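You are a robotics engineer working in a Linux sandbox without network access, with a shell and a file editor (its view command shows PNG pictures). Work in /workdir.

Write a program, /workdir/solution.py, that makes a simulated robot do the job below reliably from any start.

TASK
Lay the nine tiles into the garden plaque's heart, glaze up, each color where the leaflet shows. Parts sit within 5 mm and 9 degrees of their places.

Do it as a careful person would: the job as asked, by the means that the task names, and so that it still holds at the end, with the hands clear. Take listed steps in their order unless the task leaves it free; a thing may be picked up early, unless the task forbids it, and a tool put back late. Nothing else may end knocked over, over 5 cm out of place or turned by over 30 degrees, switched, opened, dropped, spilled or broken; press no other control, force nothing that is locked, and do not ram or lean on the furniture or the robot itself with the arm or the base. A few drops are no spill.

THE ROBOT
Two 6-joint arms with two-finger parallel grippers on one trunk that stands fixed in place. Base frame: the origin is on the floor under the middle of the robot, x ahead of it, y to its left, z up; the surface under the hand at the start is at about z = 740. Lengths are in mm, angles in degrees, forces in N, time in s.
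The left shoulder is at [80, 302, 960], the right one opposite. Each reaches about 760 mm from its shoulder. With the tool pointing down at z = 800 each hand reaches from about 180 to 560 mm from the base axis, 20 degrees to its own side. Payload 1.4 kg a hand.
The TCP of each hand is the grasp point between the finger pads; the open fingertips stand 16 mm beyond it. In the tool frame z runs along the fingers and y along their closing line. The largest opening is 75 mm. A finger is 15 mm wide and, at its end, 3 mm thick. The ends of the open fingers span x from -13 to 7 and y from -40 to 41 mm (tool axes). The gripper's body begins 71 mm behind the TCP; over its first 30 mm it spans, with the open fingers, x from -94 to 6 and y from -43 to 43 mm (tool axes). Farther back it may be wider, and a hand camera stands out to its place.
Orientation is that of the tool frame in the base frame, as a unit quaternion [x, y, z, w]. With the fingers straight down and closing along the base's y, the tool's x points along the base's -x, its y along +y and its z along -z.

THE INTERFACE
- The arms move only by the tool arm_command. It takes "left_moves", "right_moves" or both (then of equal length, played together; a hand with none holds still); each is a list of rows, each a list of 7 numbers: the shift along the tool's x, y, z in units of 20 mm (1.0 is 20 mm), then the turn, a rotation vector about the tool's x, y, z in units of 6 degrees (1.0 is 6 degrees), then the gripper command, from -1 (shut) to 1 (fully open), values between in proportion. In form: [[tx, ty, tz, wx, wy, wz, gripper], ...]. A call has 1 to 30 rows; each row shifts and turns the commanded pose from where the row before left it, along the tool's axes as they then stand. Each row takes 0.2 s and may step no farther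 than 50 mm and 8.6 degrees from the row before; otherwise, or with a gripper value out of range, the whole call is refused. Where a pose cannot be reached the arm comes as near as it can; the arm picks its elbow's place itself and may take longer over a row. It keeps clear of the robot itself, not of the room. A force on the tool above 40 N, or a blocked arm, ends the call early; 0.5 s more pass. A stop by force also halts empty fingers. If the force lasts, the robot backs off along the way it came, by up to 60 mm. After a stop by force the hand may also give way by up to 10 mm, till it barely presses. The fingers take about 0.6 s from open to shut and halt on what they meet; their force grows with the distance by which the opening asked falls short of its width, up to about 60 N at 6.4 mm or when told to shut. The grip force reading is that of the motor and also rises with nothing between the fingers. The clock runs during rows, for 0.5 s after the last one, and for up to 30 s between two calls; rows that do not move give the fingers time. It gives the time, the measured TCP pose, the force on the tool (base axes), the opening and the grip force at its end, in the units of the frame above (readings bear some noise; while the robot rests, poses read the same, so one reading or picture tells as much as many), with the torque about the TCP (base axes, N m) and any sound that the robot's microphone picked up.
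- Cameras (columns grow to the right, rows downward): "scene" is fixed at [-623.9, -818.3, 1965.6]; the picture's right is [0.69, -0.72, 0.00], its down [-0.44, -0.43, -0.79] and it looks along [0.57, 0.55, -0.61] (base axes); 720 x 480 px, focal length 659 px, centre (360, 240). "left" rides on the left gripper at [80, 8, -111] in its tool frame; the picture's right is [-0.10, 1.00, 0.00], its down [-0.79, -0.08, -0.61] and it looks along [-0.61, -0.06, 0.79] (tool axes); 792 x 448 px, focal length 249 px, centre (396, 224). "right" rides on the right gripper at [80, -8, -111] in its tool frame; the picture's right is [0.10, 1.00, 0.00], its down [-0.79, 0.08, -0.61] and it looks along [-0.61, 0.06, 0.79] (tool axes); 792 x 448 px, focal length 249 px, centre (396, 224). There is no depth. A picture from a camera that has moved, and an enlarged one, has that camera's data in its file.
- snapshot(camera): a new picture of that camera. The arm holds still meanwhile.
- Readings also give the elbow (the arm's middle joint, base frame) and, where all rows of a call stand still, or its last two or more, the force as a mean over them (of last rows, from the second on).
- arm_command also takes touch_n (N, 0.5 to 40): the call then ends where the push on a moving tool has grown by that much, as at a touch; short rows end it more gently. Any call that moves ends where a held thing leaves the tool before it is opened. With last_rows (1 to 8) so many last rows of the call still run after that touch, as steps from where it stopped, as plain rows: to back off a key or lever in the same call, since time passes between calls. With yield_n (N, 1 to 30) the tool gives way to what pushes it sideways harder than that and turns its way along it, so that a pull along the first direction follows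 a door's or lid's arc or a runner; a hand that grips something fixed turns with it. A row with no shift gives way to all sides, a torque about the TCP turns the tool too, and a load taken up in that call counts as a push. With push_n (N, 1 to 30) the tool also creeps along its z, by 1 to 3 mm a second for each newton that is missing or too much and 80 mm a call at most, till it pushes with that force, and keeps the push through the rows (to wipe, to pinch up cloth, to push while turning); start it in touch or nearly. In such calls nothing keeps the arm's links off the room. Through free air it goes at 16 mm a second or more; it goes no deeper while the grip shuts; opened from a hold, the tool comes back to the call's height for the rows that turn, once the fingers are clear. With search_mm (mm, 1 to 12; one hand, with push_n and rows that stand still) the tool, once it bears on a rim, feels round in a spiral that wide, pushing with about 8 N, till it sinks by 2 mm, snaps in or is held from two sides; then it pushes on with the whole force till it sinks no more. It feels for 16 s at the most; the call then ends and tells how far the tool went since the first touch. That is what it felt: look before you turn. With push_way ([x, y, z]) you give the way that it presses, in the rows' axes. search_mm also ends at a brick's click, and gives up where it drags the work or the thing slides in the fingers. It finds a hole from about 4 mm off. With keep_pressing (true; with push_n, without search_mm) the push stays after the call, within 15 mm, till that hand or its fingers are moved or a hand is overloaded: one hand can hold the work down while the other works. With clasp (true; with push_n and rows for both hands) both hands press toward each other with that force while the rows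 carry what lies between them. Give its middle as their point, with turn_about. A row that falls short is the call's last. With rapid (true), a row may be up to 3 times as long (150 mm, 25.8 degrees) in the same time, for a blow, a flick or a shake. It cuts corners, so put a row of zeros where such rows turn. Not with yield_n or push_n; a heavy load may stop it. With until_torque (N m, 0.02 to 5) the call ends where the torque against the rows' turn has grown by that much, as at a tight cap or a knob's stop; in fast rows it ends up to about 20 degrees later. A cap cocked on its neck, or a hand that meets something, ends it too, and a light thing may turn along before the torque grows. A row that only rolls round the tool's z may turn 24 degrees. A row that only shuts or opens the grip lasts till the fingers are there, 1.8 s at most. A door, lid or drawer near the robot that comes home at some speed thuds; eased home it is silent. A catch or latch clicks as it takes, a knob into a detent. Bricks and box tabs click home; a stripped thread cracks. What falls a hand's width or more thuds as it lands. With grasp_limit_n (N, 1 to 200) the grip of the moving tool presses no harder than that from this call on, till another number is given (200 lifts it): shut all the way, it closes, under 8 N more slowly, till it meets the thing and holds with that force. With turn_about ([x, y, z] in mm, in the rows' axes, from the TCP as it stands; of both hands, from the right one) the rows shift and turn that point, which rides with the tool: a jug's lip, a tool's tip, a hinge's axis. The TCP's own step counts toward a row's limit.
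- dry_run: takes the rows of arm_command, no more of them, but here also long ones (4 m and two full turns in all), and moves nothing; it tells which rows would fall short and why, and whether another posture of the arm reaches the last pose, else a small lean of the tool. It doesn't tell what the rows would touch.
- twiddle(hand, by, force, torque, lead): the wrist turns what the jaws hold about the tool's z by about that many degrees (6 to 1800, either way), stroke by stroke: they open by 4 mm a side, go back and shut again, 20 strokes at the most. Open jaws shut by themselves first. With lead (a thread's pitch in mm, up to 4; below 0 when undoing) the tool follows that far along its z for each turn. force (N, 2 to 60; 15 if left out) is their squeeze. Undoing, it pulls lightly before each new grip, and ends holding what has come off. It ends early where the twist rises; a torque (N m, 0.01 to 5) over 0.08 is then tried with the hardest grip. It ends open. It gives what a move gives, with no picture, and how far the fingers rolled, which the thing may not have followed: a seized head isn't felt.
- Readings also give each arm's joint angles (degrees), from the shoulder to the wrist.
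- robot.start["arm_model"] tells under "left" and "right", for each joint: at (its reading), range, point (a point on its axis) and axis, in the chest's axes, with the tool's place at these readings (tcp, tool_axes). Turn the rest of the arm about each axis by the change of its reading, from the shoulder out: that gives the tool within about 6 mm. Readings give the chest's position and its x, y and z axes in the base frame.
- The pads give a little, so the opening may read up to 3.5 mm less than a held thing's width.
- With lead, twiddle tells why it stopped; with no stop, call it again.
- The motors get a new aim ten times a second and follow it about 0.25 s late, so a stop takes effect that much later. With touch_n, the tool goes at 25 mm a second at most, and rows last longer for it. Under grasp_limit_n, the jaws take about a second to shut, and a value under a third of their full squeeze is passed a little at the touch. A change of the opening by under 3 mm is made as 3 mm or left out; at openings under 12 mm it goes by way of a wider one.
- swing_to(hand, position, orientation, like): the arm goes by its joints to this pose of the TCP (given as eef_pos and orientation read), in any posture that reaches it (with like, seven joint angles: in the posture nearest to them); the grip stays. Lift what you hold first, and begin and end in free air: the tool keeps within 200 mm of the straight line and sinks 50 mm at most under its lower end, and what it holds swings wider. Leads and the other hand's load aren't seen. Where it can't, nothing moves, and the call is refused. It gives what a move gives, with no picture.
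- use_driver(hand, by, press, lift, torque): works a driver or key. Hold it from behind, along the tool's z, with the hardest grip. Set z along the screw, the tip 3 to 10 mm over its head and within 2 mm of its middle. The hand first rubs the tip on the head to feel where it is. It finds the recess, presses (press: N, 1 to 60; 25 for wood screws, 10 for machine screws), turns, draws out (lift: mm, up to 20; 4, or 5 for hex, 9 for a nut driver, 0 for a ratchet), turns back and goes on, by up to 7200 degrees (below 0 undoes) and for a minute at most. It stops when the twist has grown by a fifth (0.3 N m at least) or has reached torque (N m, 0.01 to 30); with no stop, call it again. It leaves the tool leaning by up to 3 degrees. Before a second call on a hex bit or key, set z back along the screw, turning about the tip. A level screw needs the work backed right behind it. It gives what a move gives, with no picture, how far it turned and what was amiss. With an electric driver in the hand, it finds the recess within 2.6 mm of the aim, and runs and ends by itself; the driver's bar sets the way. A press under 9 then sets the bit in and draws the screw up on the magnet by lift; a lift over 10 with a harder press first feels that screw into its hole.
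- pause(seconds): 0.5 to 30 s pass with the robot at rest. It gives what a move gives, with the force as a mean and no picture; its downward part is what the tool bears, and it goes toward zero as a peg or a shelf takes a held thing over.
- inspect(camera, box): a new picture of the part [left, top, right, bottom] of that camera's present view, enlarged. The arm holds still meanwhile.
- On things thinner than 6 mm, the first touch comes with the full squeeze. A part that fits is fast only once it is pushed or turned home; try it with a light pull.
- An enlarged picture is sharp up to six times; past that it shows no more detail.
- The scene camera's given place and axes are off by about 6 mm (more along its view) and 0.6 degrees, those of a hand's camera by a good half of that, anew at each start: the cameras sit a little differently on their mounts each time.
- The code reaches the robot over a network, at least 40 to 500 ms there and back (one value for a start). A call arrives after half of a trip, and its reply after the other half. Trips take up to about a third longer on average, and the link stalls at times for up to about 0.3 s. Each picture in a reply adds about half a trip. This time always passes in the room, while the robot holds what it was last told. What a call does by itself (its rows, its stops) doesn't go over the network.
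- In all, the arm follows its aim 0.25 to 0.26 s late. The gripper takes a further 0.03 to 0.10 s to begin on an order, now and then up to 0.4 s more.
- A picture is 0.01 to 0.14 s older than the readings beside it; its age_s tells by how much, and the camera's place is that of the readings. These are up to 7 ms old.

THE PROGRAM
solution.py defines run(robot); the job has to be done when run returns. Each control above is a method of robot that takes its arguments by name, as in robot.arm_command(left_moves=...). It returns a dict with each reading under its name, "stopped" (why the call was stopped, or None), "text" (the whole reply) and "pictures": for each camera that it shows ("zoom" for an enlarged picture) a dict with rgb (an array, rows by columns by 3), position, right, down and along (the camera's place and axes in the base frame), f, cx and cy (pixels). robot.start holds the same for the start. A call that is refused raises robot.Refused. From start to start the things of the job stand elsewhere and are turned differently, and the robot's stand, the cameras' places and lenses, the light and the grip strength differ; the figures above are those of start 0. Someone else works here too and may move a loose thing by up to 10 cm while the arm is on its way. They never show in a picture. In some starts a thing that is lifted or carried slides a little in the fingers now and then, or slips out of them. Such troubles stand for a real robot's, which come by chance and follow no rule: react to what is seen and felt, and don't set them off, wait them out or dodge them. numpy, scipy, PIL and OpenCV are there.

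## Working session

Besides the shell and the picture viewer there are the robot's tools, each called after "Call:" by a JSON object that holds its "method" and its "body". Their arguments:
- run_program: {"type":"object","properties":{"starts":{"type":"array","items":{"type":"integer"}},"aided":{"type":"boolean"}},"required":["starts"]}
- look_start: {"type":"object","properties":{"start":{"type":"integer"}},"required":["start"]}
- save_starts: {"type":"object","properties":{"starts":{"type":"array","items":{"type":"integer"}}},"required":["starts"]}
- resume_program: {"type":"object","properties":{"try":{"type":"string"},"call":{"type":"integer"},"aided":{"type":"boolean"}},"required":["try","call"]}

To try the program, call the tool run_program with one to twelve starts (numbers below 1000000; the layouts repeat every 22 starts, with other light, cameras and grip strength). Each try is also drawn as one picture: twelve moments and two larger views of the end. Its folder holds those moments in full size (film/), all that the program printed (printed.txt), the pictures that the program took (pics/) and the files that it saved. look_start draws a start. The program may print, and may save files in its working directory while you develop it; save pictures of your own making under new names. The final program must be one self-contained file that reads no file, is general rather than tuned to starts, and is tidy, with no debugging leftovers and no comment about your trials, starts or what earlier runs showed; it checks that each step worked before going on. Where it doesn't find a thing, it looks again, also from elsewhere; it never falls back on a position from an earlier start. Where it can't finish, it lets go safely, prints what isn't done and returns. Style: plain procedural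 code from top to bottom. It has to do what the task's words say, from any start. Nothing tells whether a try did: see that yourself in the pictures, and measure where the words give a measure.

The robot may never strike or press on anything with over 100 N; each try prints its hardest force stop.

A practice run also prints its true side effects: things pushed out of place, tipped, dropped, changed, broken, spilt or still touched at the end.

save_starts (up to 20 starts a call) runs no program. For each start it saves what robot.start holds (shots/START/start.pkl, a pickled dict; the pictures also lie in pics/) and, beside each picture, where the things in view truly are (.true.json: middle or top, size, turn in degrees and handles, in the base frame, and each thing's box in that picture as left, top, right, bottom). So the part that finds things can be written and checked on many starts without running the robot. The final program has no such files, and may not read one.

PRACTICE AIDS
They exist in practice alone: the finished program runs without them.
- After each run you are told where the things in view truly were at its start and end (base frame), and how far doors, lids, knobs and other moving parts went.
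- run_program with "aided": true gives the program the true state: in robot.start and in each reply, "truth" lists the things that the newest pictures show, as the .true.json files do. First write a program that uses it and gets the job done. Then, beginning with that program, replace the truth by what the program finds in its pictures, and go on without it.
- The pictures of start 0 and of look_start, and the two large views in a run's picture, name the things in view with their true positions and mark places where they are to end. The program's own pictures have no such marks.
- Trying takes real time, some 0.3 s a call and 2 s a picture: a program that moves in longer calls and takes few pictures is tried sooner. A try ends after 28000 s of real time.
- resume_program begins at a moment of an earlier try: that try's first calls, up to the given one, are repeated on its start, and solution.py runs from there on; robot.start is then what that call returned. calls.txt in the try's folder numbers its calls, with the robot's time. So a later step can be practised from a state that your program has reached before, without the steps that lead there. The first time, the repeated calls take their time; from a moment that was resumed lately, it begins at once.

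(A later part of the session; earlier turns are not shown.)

```bash
cd /workdir; cat src/d_move.py src/e_learn.py src/e_map.py
```

```text
# ---------------------------------------------------------------- moving

SAFE = TABLE + 125.0
NIMBLE = np.diag([1.0, 0, 0, 1, 0, 1])
FRICTION = np.array([0, 0.95, 0, 0.35, 0, 0])


class Setback(Exception):
    """A step did not go as planned."""


def stated_camera(picture):
    frame = pose(picture["position"])
    frame[:3, :3] = Rotation.from_matrix(np.c_[picture["right"], picture["down"], picture["along"]]).as_matrix()
    return frame


def make_arm(robot, hand):
    q = np.delete(robot.start["arm_model"][hand]["at"], 2)
    mount = inverse(forward(hand, q)) @ stated_camera(robot.start["pictures"][hand])
    return Record(hand=hand, q=q, aim=q, command=forward(hand, q), grip=1.0, width=75.0, parked=False, held=None,
                  hold=None, zero=np.zeros(6), stand=np.zeros(3), drift=np.zeros(6), stated_mount=mount, mount=mount,
                  sightings=[])


def tool_of(arm):
    return tool_at(arm, arm.q)


def jacobian(arm, q, hold=np.eye(4)):
    """Shift and turn of a frame that rides on the tool, per degree of each joint."""
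    here = tool_at(arm, q) @ hold
    return np.array([between(here, tool_at(arm, q + 0.1 * unit) @ hold) / 0.1 for unit in np.eye(6)]).T


def take_readings(arm, reply):
    """The joint readings are coarse, so the TCP reading refines them."""
    arm.q = np.delete(reply[arm.hand + "_joint angles"], 2)
    slope = jacobian(arm, arm.q)[:3]
    miss = reply[arm.hand + "_eef_pos"] - forward(arm.hand, arm.q)[:3, 3]
    arm.q = arm.q + slope.T @ np.linalg.solve(slope @ slope.T + 25 * np.eye(3), miss)
    arm.width = reply[arm.hand + "_gripper_width"]


def row_to(arm, frame):
    """The row from the commanded pose to the frame, rounded as the robot rounds it so that no error piles up."""
    step = between(np.eye(4), inverse(arm.command) @ frame)
    shift, turn = step[:3].round(1), step[3:].round(2)
    arm.command = arm.command @ pose(shift, turn)
    return [*(shift / 20).tolist(), *(turn / 6).tolist(), float(arm.grip)]


def send(cell, arm, aims, **options):
    """Command the joint aims one after the other, in rows short enough for the interface."""
    rows = []
    for aim in aims:
        step = between(arm.command, forward(arm.hand, aim))
        count = int(max(np.linalg.norm(step[:3]) / 45, np.linalg.norm(step[3:]) / 7.8)) + 1
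        rows += [row_to(arm, forward(arm.hand, q)) for q in np.linspace(arm.aim, aim, count + 1)[1:]]
        arm.aim = aim
    for first in range(0, len(rows), 30):
        reply = cell.robot.arm_command(**{arm.hand + "_moves": rows[first:first + 30]}, **options)
        take_readings(arm, reply)
        if reply["stopped"] or "out of reach" in reply["text"]:
            for each in cell.arms:
                each.aim, each.command = each.q, forward(each.hand, each.q)
            raise Setback(f"the {arm.hand} arm stopped short: {reply['stopped'] or 'out of reach'}")


def resting_aim(arm):
    """The present aim, but for the shoulder one that leaves its strong friction nothing to hold."""
    load = arm.held.radius ** 2 / 3000 if arm.held else 0
    return np.where((0, 1, 0, 0, 0, 0), arm.q - 0.05 - load, arm.aim)


def set_fingers(cell, arm, width, **options):
    arm.grip = np.clip(width / 37.5 - 1, -1, 1)
    send(cell, arm, [arm.aim] * 3, **options)


def eased(count):
    return 0.5 - 0.5 * np.cos(np.linspace(0, np.pi, count + 1)[1:])


def swing_coordinates(arm, tool):
    """Radius, azimuth and height about the shoulder, and the tool's attitude against that azimuth."""
    offset = tool[:3, 3] - shoulder(arm.hand)
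    attitude = pose(turn=(0, 0, -bearing(offset))) @ tool @ pose(turn=(0, -180, 0))
    return np.r_[np.hypot(*offset[:2]), bearing(offset), offset[2],
                 Rotation.from_matrix(attitude[:3, :3]).as_euler("ZYX", degrees=True)]


def swing_pose(arm, radius, azimuth, height, turn, lean, roll):
    """The pose at these coordinates, drawn in toward the shoulder as far as reach demands."""
    attitude = pose(turn=(0, 0, azimuth + turn)) @ pose(turn=(0, lean, 0)) @ pose(turn=(roll, 0, 0))
    for shorter in np.arange(radius, radius - 300, -3.0):
        tool = shifted(attitude @ pose(turn=(0, 180, 0)), shoulder(arm.hand) + shorter * direction(azimuth) + height * UP)
        if joints_at(arm, tool)[2] + arm.zero[2] > JOINT_LOW[2]:
            break
    return tool


def within_limits(q):
    return np.clip(q, JOINT_LOW - (0, 0, 4, 0, 0, 0), JOINT_HIGH)


def travel(cell, arm, goal):
    """Swing the tool to the goal, with its height and attitude changing evenly on the way."""
    arm.parked = False
    a, b = swing_coordinates(arm, tool_of(arm)), swing_coordinates(arm, goal)
    rows = 1.6 * np.linalg.norm((b - a) / (42, 4.5, 42, 7, 7, 7))
    stops = np.linspace(a, b, int(rows / 24) + 2)
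    for a, b in zip(stops, stops[1:]):
        count = int(rows / (len(stops) - 1)) + 4
        aims = [within_limits(joints_at(arm, swing_pose(arm, *(a + (b - a) * t)))) for t in eased(count)]
        send(cell, arm, aims + aims[-1:] * 2)


def hoist(cell, arm, goal, hold=np.eye(4)):
    """Take a frame that rides on the tool up or down to the goal; the elbow, which would stick and slip, rests."""
    q = arm.q.copy()
    for _ in range(4):
        miss = between(tool_at(arm, q) @ hold, goal)[[0, 1, 2, 5]]
        q[[0, 1, 3, 5]] += np.linalg.solve(jacobian(arm, q, hold)[np.ix_([0, 1, 2, 5], [0, 1, 3, 5])], miss)
    start = resting_aim(arm) + np.sign(q - arm.q) * FRICTION
    aims = [within_limits(start + (q - arm.q) * t) for t in eased(int(abs(q[1] - arm.q[1]) / 1.5) + 4)]
    send(cell, arm, aims + aims[-1:])


def rise(cell, arm, height):
    """Take the TCP straight up to the height, if it is lower."""
    tool = tool_of(arm)
    if tool[2, 3] < height - 8:
        hoist(cell, arm, shifted(tool, (height - tool[2, 3]) * UP))


def trim(cell, arm, goal, hold, across, upward, rounds=8):
    """Bring a frame that rides on the tool to the goal, within so many mm across and upward.

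    The light joints move it across while a shiver frees them of friction; a jolt of the shoulder sets its height.
    """
    for _ in range(rounds):
        miss, slope = between(tool_of(arm) @ hold, goal), jacobian(arm, arm.q, hold)
        resting = abs(resting_aim(arm) - arm.aim)[1] < 0.6 or upward == np.inf
        if resting and max(np.hypot(*miss[:2]), abs(miss[5])) < across and abs(miss[2]) < upward:
            return
        step = np.clip(miss[2] / slope[2, 1], -0.7, 0.7) * (abs(miss[2]) > 0.8 * upward)
        miss, slope = (miss - step * slope[:, 1])[[0, 1, 5]], slope[[0, 1, 5]]
        aim = resting_aim(arm) + 0.8 * NIMBLE @ slope.T @ np.linalg.solve(slope @ NIMBLE @ slope.T, miss)
        jolt = 1.4 * np.sign(step) + 1.7 * step
        send(cell, arm, [within_limits(aim + (0, j, 0, 0, 0, shiver))
                         for j, shiver in ((jolt, 1), (step, -1), (step, 0.7), (step, 0))])


def anchor(cell, arm):
    """Rows are relative, so state the commanded pose outright now and then, in free air."""
    quaternion = Rotation.from_matrix(arm.command[:3, :3]).as_quat()
    with suppress(cell.robot.Refused):
        take_readings(arm, cell.robot.swing_to(hand=arm.hand, position=arm.command[:3, 3].tolist(),
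                                               orientation=quaternion.tolist(), like=np.insert(arm.aim, 2, 0).tolist()))


def park(cell, arm):
    if not arm.parked:
        rise(cell, arm, SAFE)
        travel(cell, arm, tool_pose((300, 500 * SIDE[arm.hand], 950), 30 * SIDE[arm.hand], 0))
        arm.parked = True


def fly(cell, arm, goal):
    """Take the empty hand to a goal in free air, with the other arm out of its way."""
    for other in cell.arms:
        if other is not arm:
            park(cell, other)
    rise(cell, arm, SAFE)
    arm.drift, arm.grip = np.zeros(6), 1.0
    travel(cell, arm, goal)
    anchor(cell, arm)

# ---------------------------------------------------------------- learning the arms

def look(cell, arm, around=None):
    """A view from the hand's camera; with points given, enlarged around them."""
    if around is None:
        picture = cell.robot.snapshot(camera=arm.hand)["pictures"][arm.hand]
    else:
        lens = cell.robot.start["pictures"][arm.hand]
        size = np.array(lens["rgb"].shape[1::-1])
        pixels = project(make_view(lens, tool_of(arm) @ arm.mount), around)[0].clip(0, size)
        half = size * np.clip(((np.ptp(pixels, axis=0) + 24) / size).max(), 0.2, 1) / 2
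        middle = ((pixels.min(0) + pixels.max(0)) / 2).clip(half, size - half)
        box = [int(round(v)) for v in (*(middle - half), *(middle + half))]
        picture = cell.robot.inspect(camera=arm.hand, box=box)["pictures"]["zoom"]
    arm.q = backward(arm.hand, stated_camera(picture) @ inverse(arm.stated_mount))
    tool = tool_of(arm)
    return make_view(picture, tool @ arm.mount, tool, arm.width)


def viewpoint(target, distance, heading, lean):
    """A tool pose whose camera has the target clear of the fingers."""
    tool = tool_pose((0, 0, 0), heading, lean)
    return shifted(tool, target - apply(tool, np.array([80, 0, -111]) + distance * np.array([-0.26, 0, 0.966])))


def sight_fingers(cell, arm):
    """Find how the camera sits on the hand from where it sees the open fingers."""
    fingers = make_fingers(arm.width)
    tips = np.array([(6, y, z) for y in (-52, 52) for z in (-8, 24)], float)
    view = look(cell, arm, apply(tool_of(arm), tips))
    view.free[3:-3, 3:-3] = 1
    tries = []
    for depth in range(-18, 19, 2):
        view.camera = shifted(arm.mount, depth * arm.mount[:3, 2])
        score, pixel, _ = slide(view, fingers, [fingers.pose], int(0.1 * view.f), 0.004 * view.f)[0]
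        expected, distance = project(view, np.zeros((1, 3)))
        tries.append((score, shifted(view.camera, view.camera[:3, :2] @ (expected[0] - pixel) * distance[0] / view.f)))
    view.camera = max(tries, key=lambda item: item[0])[1]
    fit(view, [fingers], [FIXED], [3, 3, 3, 0.3, 0.3, 0.3], [], (6, 4, 3, 2))
    if support(view, fingers, [], clear=0.65) < 0.88:
        return False
    arm.mount = view.camera
    return True


def adjust(cell):
    """Fit the arms' joint offsets and the plaque's place to all sightings of the plaque."""
    arms = [arm for arm in cell.arms if arm.sightings]
    spread = np.tile([3, 3, 3, 3, 3, 3, 1.5, 1.5, 1.5], len(arms))

    def misses(x):
        cell.plaque.pose = pose((x[0], x[1], TABLE), (0, 0, x[2]))
        for arm, own in zip(arms, x[3:].reshape(-1, 9)):
            arm.zero, arm.stand = own[:6], own[6:]
        gaps = [between(tool_at(arm, q), cell.plaque.pose @ seen @ inverse(arm.mount)) / (1, 1, 1, 0.3, 0.3, 0.3)
                for arm in arms for q, seen in arm.sightings]
        return np.r_[np.ravel(gaps), x[3:] / spread]

    frame = cell.plaque.pose
    start = np.concatenate([[*frame[:2, 3], bearing(frame[:3, 0])]] + [np.r_[arm.zero, arm.stand] for arm in arms])
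    return np.abs(misses(least_squares(misses, start, loss="soft_l1", f_scale=2, max_nfev=12).x)).max()


def sight_plaque(cell, arm):
    view = look(cell, arm)
    cell.survey.append((arm, arm.q, view))
    score, found = find_plaque(view, cell.plaque, [])
    if score < SURE:
        return False
    arm.sightings.append((arm.q, inverse(cell.plaque.pose) @ view.camera))
    cell.plaque.pose = found
    adjust(cell)
    return True


def calibrate(cell, arm):
    """Look at the fingers and, from several postures, at the plaque."""
    s, mounted = SIDE[arm.hand], False
    for y in (0, 150 * s, -100 * s, 350 * s):
        mounted = mounted or sight_fingers(cell, arm)
        fly(cell, arm, viewpoint(np.array([500, y, TABLE]), 350, -35 * s, 18))
        if sight_plaque(cell, arm) and mounted:
            break
    if not (mounted and arm.sightings):
        raise Setback(f"the {arm.hand} camera did not find the plaque and its own fingers")
    middle = cell.plaque.pose[:3, 3] + RIM * UP
    azimuth = bearing(middle - shoulder(arm.hand))
    for distance, turn, lean in ((400, 0, 42), (270, 55 * s, 28), (200, 0, 30), (250, -35 * s, 25), (290, 30 * s, 8)):
        fly(cell, arm, viewpoint(middle, distance, azimuth + turn, lean))
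        sight_plaque(cell, arm)
    if len(arm.sightings) < 3:
        raise Setback(f"the {arm.hand} camera saw too little of the plaque")


# ---------------------------------------------------------------- mapping the table

MAP_CORNER, MAP_SHAPE = np.array([100, -800]), (848, 1600)
CLUTTER = TABLE + 70.0


def disc(radius):
    return cv2.getStructuringElement(cv2.MORPH_ELLIPSE, (2 * radius + 1,) * 2)


def map_cells(points):
    return np.int32(points[:, :2] - MAP_CORNER + 0.5).clip(0, np.subtract(MAP_SHAPE, 1))


def heights_at(heights, points):
    return heights[tuple(map_cells(points).T)]


def clearance(heights, points):
    return (points[:, 2] - heights_at(heights, points)).min()


def relief(cell, without=None):
    """Heights of the table, the plaque and the tiles, millimetre by millimetre."""
    plaque = cell.plaque
    shapes = [(apply(plaque.pose, at_height(outline, 0)), TABLE + height)
              for outline, height in ((arc((0, 0), RADIUS, 0, 354, 6), RIM), (plaque.outline, FLOOR))]
    for tile in cell.tiles:
        if tile is not without and tile.pose is not None:
            glaze = apply(tile.pose, at_height(tile.outline, THICK / 2))
            shapes.append((glaze, glaze[:, 2].max()))
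    heights = np.full(MAP_SHAPE, TABLE, np.float32)
    for outline, height in shapes:
        cv2.fillPoly(heights, [map_cells(outline)[:, ::-1].copy()], float(height))
    return heights


def obstacles(cell, without):
    """Heights that the hand has to stay above: the relief with a margin, and whatever else may stand there."""
    clutter = cv2.dilate(cv2.erode(np.uint8(~cell.charted), disc(3)), disc(5))
    clutter = cv2.resize(clutter, MAP_SHAPE[::-1], interpolation=cv2.INTER_NEAREST)
    return np.maximum(cv2.dilate(relief(cell, without), disc(4)), clutter * np.float32(CLUTTER))


def chart(cell, views):
    """Note, in squares of 4 mm, where the views show bare table or where the plaque or a tile lies."""
    shape = cell.charted.shape
    points = at_height(4.0 * np.indices(shape).reshape(2, -1).T + MAP_CORNER + 2, TABLE)
    known = heights_at(cv2.dilate(relief(cell), disc(20)), points) > TABLE
    around = ~known & (np.linalg.norm(points - cell.plaque.pose[:3, 3], axis=1) < 2.5 * RADIUS)
    for view in views:
        pixels, depth = project(view, points)
        pixels = pixels.reshape(*shape, 2)
        seen = (look_up(view.free, pixels).ravel() > 0) & (depth > 20)
        colours = look_up(cv2.blur(view.image, (3, 3)), pixels).reshape(-1, 3) + 1
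        tints = colours / colours.sum(1)[:, None]
        if (seen & around).sum() > 1000:
            known |= seen & (np.linalg.norm(tints - np.median(tints[seen & around], axis=0), axis=1) < 0.03)
    cell.charted |= known.reshape(shape)
```

```bash
cd /workdir; cat src/f_watch.py src/g_survey.py src/h_plan.py
```

```text
# ---------------------------------------------------------------- looking closely

def bodies_of(cell):
    return [cell.plaque, *cell.tiles]


def surroundings(tile, frame, margin):
    return apply(frame, prism(arc((0, 0), np.hypot(*tile.outline.T).max() + margin, 0, 315, 45), -THICK / 2, THICK / 2))


def follow_camera(arm, view):
    """Take the fitted camera's word for where the hand is."""
    arm.drift = arm.drift + between(tool_of(arm), view.camera @ inverse(arm.mount))


def flattened(frame, level):
    return pose((*frame[:2, 3], level + THICK / 2), (0, 0, bearing(frame[:3, 0])))


def on_plaque(cell, tile):
    return np.hypot(*(tile.pose - cell.plaque.pose)[:2, 3]) < RADIUS


def see_held(cell, arm, reach):
    """Find how the tile sits in the fingers, if that is within reach mm of how it sat."""
    view = look(cell, arm, surroundings(arm.held, tool_of(arm) @ arm.hold, 2 * reach))
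    tile, tool = arm.held, tool_of(arm)
    known = tile.pose = tool @ arm.hold
    pad = apply(tool, PAD)
    frames = [known, shifted(known, -UP)] + search(view, tile, known, SLIGHT_TURN, reach)[:1]
    for angles in (), (-6, 6, -14, 14):
        frames += [pose(pad, angle * tool[:3, 1]) @ pose(-pad) @ frame for angle in angles for frame in frames[::2]]
        score = best_fit(view, tile, frames, 3 * FREE, FIXED, [], narrowing(view, pad, reach / 2))
        if score > 0.85:
            break
    log('  held', tile.name, round(score, 2), between(known, tile.pose), 'lvl', tile.pose[2, :2] * 57.3, 'depth %.1f' % (THICK / 2 - apply(inverse(tile.pose) @ tool, CORNER)[2]))
    if score < SEEN:
        tile.pose = known
        raise Setback(f"the {tile.name} tile is not seen in the fingers")
    arm.hold = inverse(tool) @ tile.pose


def see_plaque(cell, arm):
    """Find where the hand is from the plaque's edges, and then how the laid tiles lie."""
    plaque, bodies = cell.plaque, bodies_of(cell)
    view = look(cell, arm, apply(plaque.pose, plaque.corners))
    windows = narrowing(view, plaque.pose[:3, 3], 8)
    score = best_camera(view, plaque, cameras_near(view, plaque), 3 * CALIBRATED, bodies, windows)
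    log('  plaque', round(score, 2), between(tool_of(arm), view.camera @ inverse(arm.mount)), 'drift', arm.drift[:3])
    if score < SEEN:
        plaque.lost = True
        raise Setback("the plaque is not where it was seen")
    follow_camera(arm, view)
    if arm.held:
        arm.held.pose = tool_of(arm) @ arm.hold
    for tile in cell.tiles:
        if tile.laid:
            known = tile.pose
            frames = [known] + search(view, tile, known, range(-3, 4, 3), 5)[:1]
            if best_fit(view, tile, frames, 2 * LEVEL, FIXED, bodies, narrowing(view, known[:3, 3], 2)) < SURE:
                tile.pose = known
            if np.abs(between(known, tile.pose)).max() > 1: log('    moved', tile.name, between(known, tile.pose)[[0, 1, 5]], 'place', between(place_of(cell, tile), turned_like(tile, tile.pose, plaque.pose))[[0, 1, 5]])


def ground(cell, tile, scale):
    """The heights under the tile's outline, scaled about its middle."""
    return heights_at(relief(cell, tile), apply(tile.pose, scale * outline_points(tile, 4)[0]))


def fit_flat(cell, view, tile, turns, reach, camera_spread):
    """Fit the tile lying flat on any level that is under it."""
    pixel, frames = project(view, tile.pose[None, :3, 3])[0][0], []
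    for level in np.unique(np.quantile(ground(cell, tile, 0.85), (0.25, 0.75), method="nearest")):
        flat = flattened(tile.pose, level)
        flat[:3, 3] = at_level(view, pixel, flat[2, 3])
        frames += [flat] + search(view, tile, flat, turns, reach)[:3]
    return best_fit(view, tile, frames, 6 * LEVEL, camera_spread, bodies_of(cell), narrowing(view, flat[:3, 3], 2.5))


def fit_propped(cell, view, tile, known, score):
    """Put a tilted fit in place of the flat one, whose score is given, if the picture clearly favours it."""
    flat = tile.pose
    frames = [flat, known] + [nudged(flat, np.r_[0, 0, rise, tilt * direction(angle)]) for angle in range(0, 360, 45)
                              for rise, tilt in ((3, 7), (7, 16), (10, 26)) if score < 0.9]
    tilted = best_fit(view, tile, frames, 3 * FREE, FIXED, bodies_of(cell), narrowing(view, flat[:3, 3], 3))
    raised = np.abs(apply(tile.pose - flat, tile.corners)[:, 2]).max()
    log('  propped? flat %.2f tilted %.2f raised %.1f' % (score, tilted, raised), between(flat, tile.pose))
    if tilted > score + 0.05 and raised > 3.5:
        return tilted
    tile.pose = flat
    return score


def locate(cell, arm, tile, turns, reach):
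    """Look closely for a tile within reach mm of its pose and bring that up to date; gives how sure it is."""
    near = on_plaque(cell, tile)
    if near:
        see_plaque(cell, arm)
    view, known, tile.laid = look(cell, arm, surroundings(tile, tile.pose, reach)), tile.pose, False
    score = fit_flat(cell, view, tile, turns, reach, FIXED if near else CALIBRATED)
    if ground(cell, tile, 1.1).max() > TABLE:
        score = fit_propped(cell, view, tile, known, score)
    if turns == ANY_TURN:
        score *= colour_match(view, tile)
    log('  locate', tile.name, round(score, 2), between(known, tile.pose), 'cam', between(tool_of(arm) @ arm.mount, view.camera)[:3], 'place', between(cell.plaque.pose @ tile.place, turned_like(tile, tile.pose, cell.plaque.pose))[[0, 1, 2, 5]] if near else '')
    if score < SEEN:
        tile.pose = known
        return score
    follow_camera(arm, view)
    tile.pose = turned_like(tile, tile.pose, known)
    tile.laid = np.abs(apply(tile.pose, at_height(tile.outline, -THICK / 2))[:, 2] - TABLE - FLOOR).max() < 1
    return score


# ---------------------------------------------------------------- finding the tiles

SURVEY = ((450, 200, 930, 35, 8), (420, 420, 930, -15, 10), (300, 350, 950, 0, 0), (330, 60, 950, -40, 0))


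def survey(cell, arm):
    """Take pictures of the arm's half of the table."""
    s = SIDE[arm.hand]
    for x, y, z, heading, lean in SURVEY:
        fly(cell, arm, tool_pose((x, s * y, z), s * heading, lean))
        view = look(cell, arm)
        cell.survey.append((arm, arm.q, view))


def survey_views(cell):
    """The views taken since the last call, with their cameras where the calibration now puts them."""
    for arm, q, view in cell.survey:
        view.camera = nudged(tool_at(arm, q), -arm.drift) @ arm.mount
    views, cell.survey = [view for _, _, view in cell.survey], []
    return views


def apparent_size(view, tile, spot):
    ray = (spot - view.camera)[:3, 3]
    distance = np.linalg.norm(ray)
    return 1.8 * tile.radius * view.f / distance * np.sqrt(abs(ray[2]) / distance)


def spot_tile(tile, views):
    """Set the tile's pose from whichever of the views shows it best; unless that is beyond doubt it counts as lost."""
    spots = [(merit * min(1, apparent_size(view, tile, spot) / 35) ** 2, spot, view)
             for view in views for merit, spot in likely_spots(view, tile, 2)]
    best = (0.4, None)
    for _, spot, view in sorted(spots, key=lambda item: -item[0])[:10]:
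        camera = view.camera
        score = best_fit(view, tile, search(view, tile, spot, ANY_TURN, 22)[:3], 20 * LEVEL, CALIBRATED, [], (5, 3, 2))
        score *= colour_match(view, tile) * min(1, apparent_size(view, tile, spot) / 25) ** 0.5
        best, view.camera = max(best, (score, tile.pose), key=lambda item: item[0]), camera
        if score > 0.92:
            break
    log('spotted', tile.name, round(best[0], 2), best[1] is not None and (best[1][:2, 3], round(bearing(best[1][:3, 0]))))
    tile.lost, tile.pose = best[0] < 0.88, best[1]


def look_down(cell, point, turn=0):
    """Bring the handier arm's camera over the point, turned so much from the way that the arm reaches out."""
    arm = min(cell.arms, key=lambda arm: np.linalg.norm(shoulder(arm.hand) - point) - 100 * (not arm.parked))
    offset = point - shoulder(arm.hand)
    lean = np.clip((np.hypot(*offset[:2]) - 330) / 9, 12, 40)
    fly(cell, arm, viewpoint(np.r_[point[:2], TABLE], 270, bearing(offset) + turn, lean))
    return arm


def regain_plaque(cell):
    """Look from several sides for the plaque, which someone may have moved with all that lies in it."""
    plaque = cell.plaque
    riders = [tile for tile in cell.tiles if tile.pose is not None and on_plaque(cell, tile)]
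    for turn in 0, 35, -35:
        view = look(cell, look_down(cell, plaque.pose[:3, 3], turn))
        score, found = find_plaque(view, plaque, [tile for tile in riders if tile.laid])
        log('  REGAINED', round(score, 2), between(plaque.pose, found))
        if score > SURE and np.linalg.norm((found - plaque.pose)[:2, 3]) < 220:
            for tile in riders:
                tile.pose = found @ inverse(plaque.pose) @ tile.pose
            plaque.pose, plaque.lost = found, False
            return
    raise Setback("the plaque is nowhere to be seen")


def look_for(cell, arm, tile):
    """Look closely at where the tile was last known, and at all patches of its colour that are in view."""
    known, view, best = tile.pose, look(cell, arm), (SURE - 0.08, None, False)
    for spot in [spot for _, spot in likely_spots(view, tile, 3)] + [known]:
        tile.pose = spot
        best = max(best, (locate(cell, arm, tile, ANY_TURN, 25), tile.pose, tile.laid), key=lambda item: item[0])
        if best[0] > 0.88:
            break
    tile.lost, tile.laid = best[1] is None, best[2]
    tile.pose = known if tile.lost else best[1]
    chart(cell, [view])


def find_again(cell, tile):
    """Look for a lost tile about where it was last known, from several sides, and all over the table."""
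    for turn in 0, 35, -35, 0:
        if tile.pose is None or turn < 0:
            for arm in sorted(cell.arms, key=lambda arm: arm.parked):
                survey(cell, arm)
            known = tile.pose
            spot_tile(tile, survey_views(cell))
            tile.pose = known if tile.pose is None else tile.pose
        if tile.pose is not None:
            look_for(cell, look_down(cell, tile.pose[:3, 3], turn), tile)
        if not tile.lost:
            return
    raise Setback(f"the {tile.name} tile is nowhere to be seen")


# ---------------------------------------------------------------- planning

OPEN, SPARE = 75.0, 20.0
RELEASE = RIM + 4.0 - FLOOR
LEANS = (0, 8, 15, 21, 27, 32, 37, 42, 46, 50, 53)


def place_of(cell, tile):
    return cell.plaque.pose @ tile.place


def hand_points(width):
    """Points all over the underside of the fingers, the gripper's body and the camera, in the tool frame."""
    points = [(x, s * (width / 2 + y), z) for z, back, thick in ((15.6, -4, 2.7), (11, -9, 3.5), (6, -14, 4.5),
                                                                 (-12, -31, 8), (-35, -52, 18), (-62, -92, 32))
              for x in np.linspace(back, 6.5, 5) for y in (0, thick) for s in (1, -1)]
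    points += [(x, y, -72) for x in (-85, -40, 8) for y in (-54, 0, 54)]
    points += [(84 + x, y, -116 + z) for x, z in ((13, 0), (9, 9), (0, 13), (-30, -10)) for y in (-19, 0, 19)]
    return np.array(points, float)


def true_grips(tile):
    """Ways to pinch the tile squarely near its middle, by two flat sides if it can be."""
    grips = []
    for heading in np.arange(0, 360, 7.5):
        along, across = direction(heading), direction(heading + 90)
        s, t = tile.outline @ along[:2], tile.outline @ across[:2]
        sides = s[t < t.min() + 0.2], s[t > t.max() - 0.2]
        low, high = max(side.min() for side in sides), min(side.max() for side in sides)
        at = np.clip(0, low + 12, high - 12) if high - low > 24 else (low + high) / 2
        flats = sum(side.min() < at - 5 and side.max() > at + 5 for side in sides)
        if low < high + 1.5 and abs(at) < 13 and np.ptp(t) + SPARE < OPEN:
            grips.append(Record(heading=heading, point=at * along + (t.min() + t.max()) / 2 * across, depth=7.0,
                                width=np.ptp(t), opening=np.ptp(t) + SPARE, rough=False, cost=2 - flats + abs(at) / 8))
    return grips


def rough_grips(tile):
    """Pinches that meet the tile's sides aslant or off its middle; friction holds it well enough to fetch it."""
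    points, normals = outline_points(tile, 0.5)
    grips = []
    for heading in np.arange(0, 360, 7.5):
        along, across = direction(heading), direction(heading + 90)
        s, t = points @ along, points @ across
        for at in np.arange(max(-21, s.min() + 5), min(13, s.max() - 5), 3.0):
            touched = [np.argmax(np.where(np.abs(s - at) < 4, side * t, -np.inf)) for side in (1, -1)]
            slants = np.degrees(np.arcsin(normals[touched] @ along)) * (np.abs(s[touched] - at) > 3.4)
            middle = t[touched].mean()
            span = 2 * np.abs(t[np.abs(s - at) < 14] - middle).max()
            if max(*np.abs(slants), abs(slants.sum())) < 33 and span < OPEN - 9:
                grips.append(Record(heading=heading, point=at * along + middle * across, depth=9.5,
                                    width=np.ptp(t[touched]), opening=min(OPEN, span + SPARE), rough=True,
                                    cost=4 + np.abs(slants).sum() / 12 + abs(at) / 7 + max(0, span - 55) / 4))
    return grips


def grip_pose(grip, lean):
    """The tool in the tile's frame, with the fingers' lowest corner at the grip's depth below the glaze."""
    tool = tool_pose((0, 0, 0), grip.heading, lean)
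    return shifted(tool, np.r_[(grip.point - apply(tool, PAD))[:2], THICK / 2 - grip.depth - apply(tool, CORNER)[2]])


def awkwardness(way, frame, heights):
    """The cost of holding a tile this way while it lies in the frame; infinite if the hand cannot get there."""
    tool = frame @ way.tool
    return way.cost + strain(way.arm, tool) if clearance(heights, apply(tool, way.hand)) > 2 else np.inf


def ways_to_hold(cell, grips, frame, heights):
    """The ways that an arm can hold a tile that lies in the frame, with their costs, cheapest first."""
    found = []
    for grip in grips:
        hand = hand_points(grip.opening)
        for lean in LEANS:
            tool = grip_pose(grip, lean)
            for arm in cell.arms:
                way = Record(arm=arm, grip=grip, lean=lean, tool=tool, hand=hand, cost=grip.cost + (lean / 30) ** 2)
                found.append((awkwardness(way, frame, heights), way))
    return sorted((item for item in found if item[0] < np.inf), key=lambda item: item[0])


def varied(ways, count):
    """The first few of the ways, no two with the same arm and heading."""
    kinds = {}
    for _, way in ways:
        kinds.setdefault((way.arm.hand, way.grip.heading), way)
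    return list(kinds.values())[:count]


def free_stops(heights):
    """Poses on the table, handy for the arms, with room to put a tile down and take it again."""
    room = cv2.distanceTransform(np.uint8(heights <= TABLE), cv2.DIST_L2, 3)
    spots = [np.array([x, y]) for x in range(275, 560, 25) for y in range(-500, 501, 25)]
    chosen = []
    for spot in sorted(spots, key=lambda spot: np.hypot(spot[0] - 380, 0.6 * spot[1])):
        if room[tuple(spot - MAP_CORNER)] > 75 and all(np.hypot(*(spot - other)) > 90 for other in chosen):
            chosen.append(spot)
    return [pose((*spot, TABLE + THICK / 2), (0, 0, turn)) for spot in chosen[:8] for turn in range(0, 360, 15)]


def plan_move(cell, tile):
    """The next move for the tile: a way to take it, and a stop on the table if that way cannot lay it."""
    heights, grips = obstacles(cell, tile), true_grips(tile)
    lays = ways_to_hold(cell, grips, shifted(place_of(cell, tile), (RELEASE + 4) * UP), heights)
    takes = ways_to_hold(cell, grips, tile.pose, heights)
    options = [(laying + taking / 2, take, None) for taking, take in takes for laying, lay in lays
               if lay.arm is take.arm and lay.lean == take.lean
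               and (lay.grip.heading - take.grip.heading) % 360 in tile.turns]
    if not takes or takes[0][0] > 8:
        takes = sorted(takes + ways_to_hold(cell, rough_grips(tile), tile.pose, heights), key=lambda item: item[0])
    if takes and lays:
        for stop in free_stops(heights):
            onward = min(15, *(awkwardness(way, stop, heights) for way in varied(lays, 3)))
            options += [(2.5 + onward + (awkwardness(way, tile.pose, heights) + awkwardness(way, stop, heights)) / 3,
                         way, stop) for way in varied(takes, 5)]
    cost, way, stop = min(options, key=lambda option: option[0], default=(np.inf, None, None))
    return (way, stop) if cost < np.inf else (None, None)


def gap(a, b):
    """How far two convex outlines are apart; below zero, how deep they overlap."""
    return max(((q[None] - p[:, None]) * normals_of(p)[:, None]).sum(2).min(1).max() for p, q in ((a, b), (b, a)))


def seats(cell, tile):
    """Two frames near the tile's place: one well clear of the laid tiles, and one where it falls in best."""
    back, heart = inverse(cell.plaque.pose), np.float32(cell.plaque.outline)
    laid = [apply(back @ other.pose, at_height(other.outline, 0))[:, :2]
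            for other in cell.tiles if other.laid and other is not tile]
    outline = tile.outline + tile.place[:2, 3]

    def from_tiles(shift):
        return min([9] + [gap(outline + shift, other) for other in laid])

    def from_wall(shift):
        return min(cv2.pointPolygonTest(heart, point, True) for point in (outline + shift).tolist())

    def coming_down(shift):
        return max(0, 4.5 - from_tiles(shift)) ** 2 + 0.03 * shift @ shift

    def falling_in(shift):
        return max(0, 2.2 - from_wall(shift)) ** 2 + 0.2 * max(0, 1.2 - from_tiles(shift)) ** 2 + 0.05 * shift @ shift

    start = dict(initial_simplex=[(0, 0), (1, 0), (0, 1)], xatol=0.05)
    shifts = [minimize(cost, np.zeros(2), method="Nelder-Mead", options=start).x for cost in (coming_down, falling_in)]
    log('  entry', shifts[0], 'seat', shifts[1], 'wall %.1f tiles %.1f' % (from_wall(shifts[1]), from_tiles(shifts[1])))
    return [cell.plaque.pose @ shifted(tile.place, np.r_[shift, 0]) for shift in shifts]


def pushes(tile, target):
    """Pushes square to the tile's sides that take it toward the target, with the share of the way that each leaves."""
    weights, spread = np.array([1, 1, 0.55]), 0.9 * tile.radius
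    miss = between(turned_like(tile, tile.pose, target), target)[[0, 1, 5]] * weights
    points, normals = outline_points(tile, 7)
    for point, normal in zip(apply(tile.pose, points), normals @ tile.pose[:3, :3].T):
        along = direction(bearing(-normal))
        lever = np.cross(UP, point - tile.pose[:3, 3])[:2] / spread
        force = np.linalg.solve(np.eye(2) + np.outer(lever, lever), along[:2])
        motion = np.r_[force, np.degrees(lever @ force / spread)] * weights
        length = np.clip(miss @ motion / (motion @ motion), 0, 20)
        left = np.linalg.norm(miss - length * motion) / np.linalg.norm(miss)
        if left < 0.87:
            yield left, point, along, length


def plan_push(cell, tile, target):
    """The best push toward the target that the side of the shut fingers has room for, or None."""
    heights, hand, options = obstacles(cell, tile), hand_points(0), []
    for left, point, along, length in pushes(tile, target):
        for slant in (-120, -105, -90, -75, -60, 60, 75, 90, 105, 120):
            for lean in LEANS[:-2]:
                attitude = tool_pose((0, 0, 0), bearing(along) + slant, lean) @ inverse(FINGERTIP)
                points = apply(attitude, hand)
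                low = points[points[:, 2] < 6.5] * (1, 1, 0)
                touch = shifted(attitude, point - 9 * UP - low.mean(0) - ((low - low.mean(0)) @ along).max() * along)
                ends = [shifted(touch, way * along) for way in (-6, length)]
                lack = max(0, 3.5 - min(clearance(heights, apply(end, hand)) for end in ends))
                start, end = (shifted(end, lack * UP) for end in ends)
                for arm in cell.arms if lack < 4.6 else ():
                    cost = 8 * left + lack / 3 + abs(abs(slant) - 90) / 30 + (lean / 40) ** 2
                    options.append(Record(cost=cost + strain(arm, start) / 2 + strain(arm, end) / 2,
                                          arm=arm, start=start @ FINGERTIP, end=end @ FINGERTIP))
    return min((push for push in options if push.cost < np.inf), key=lambda push: push.cost, default=None)
```

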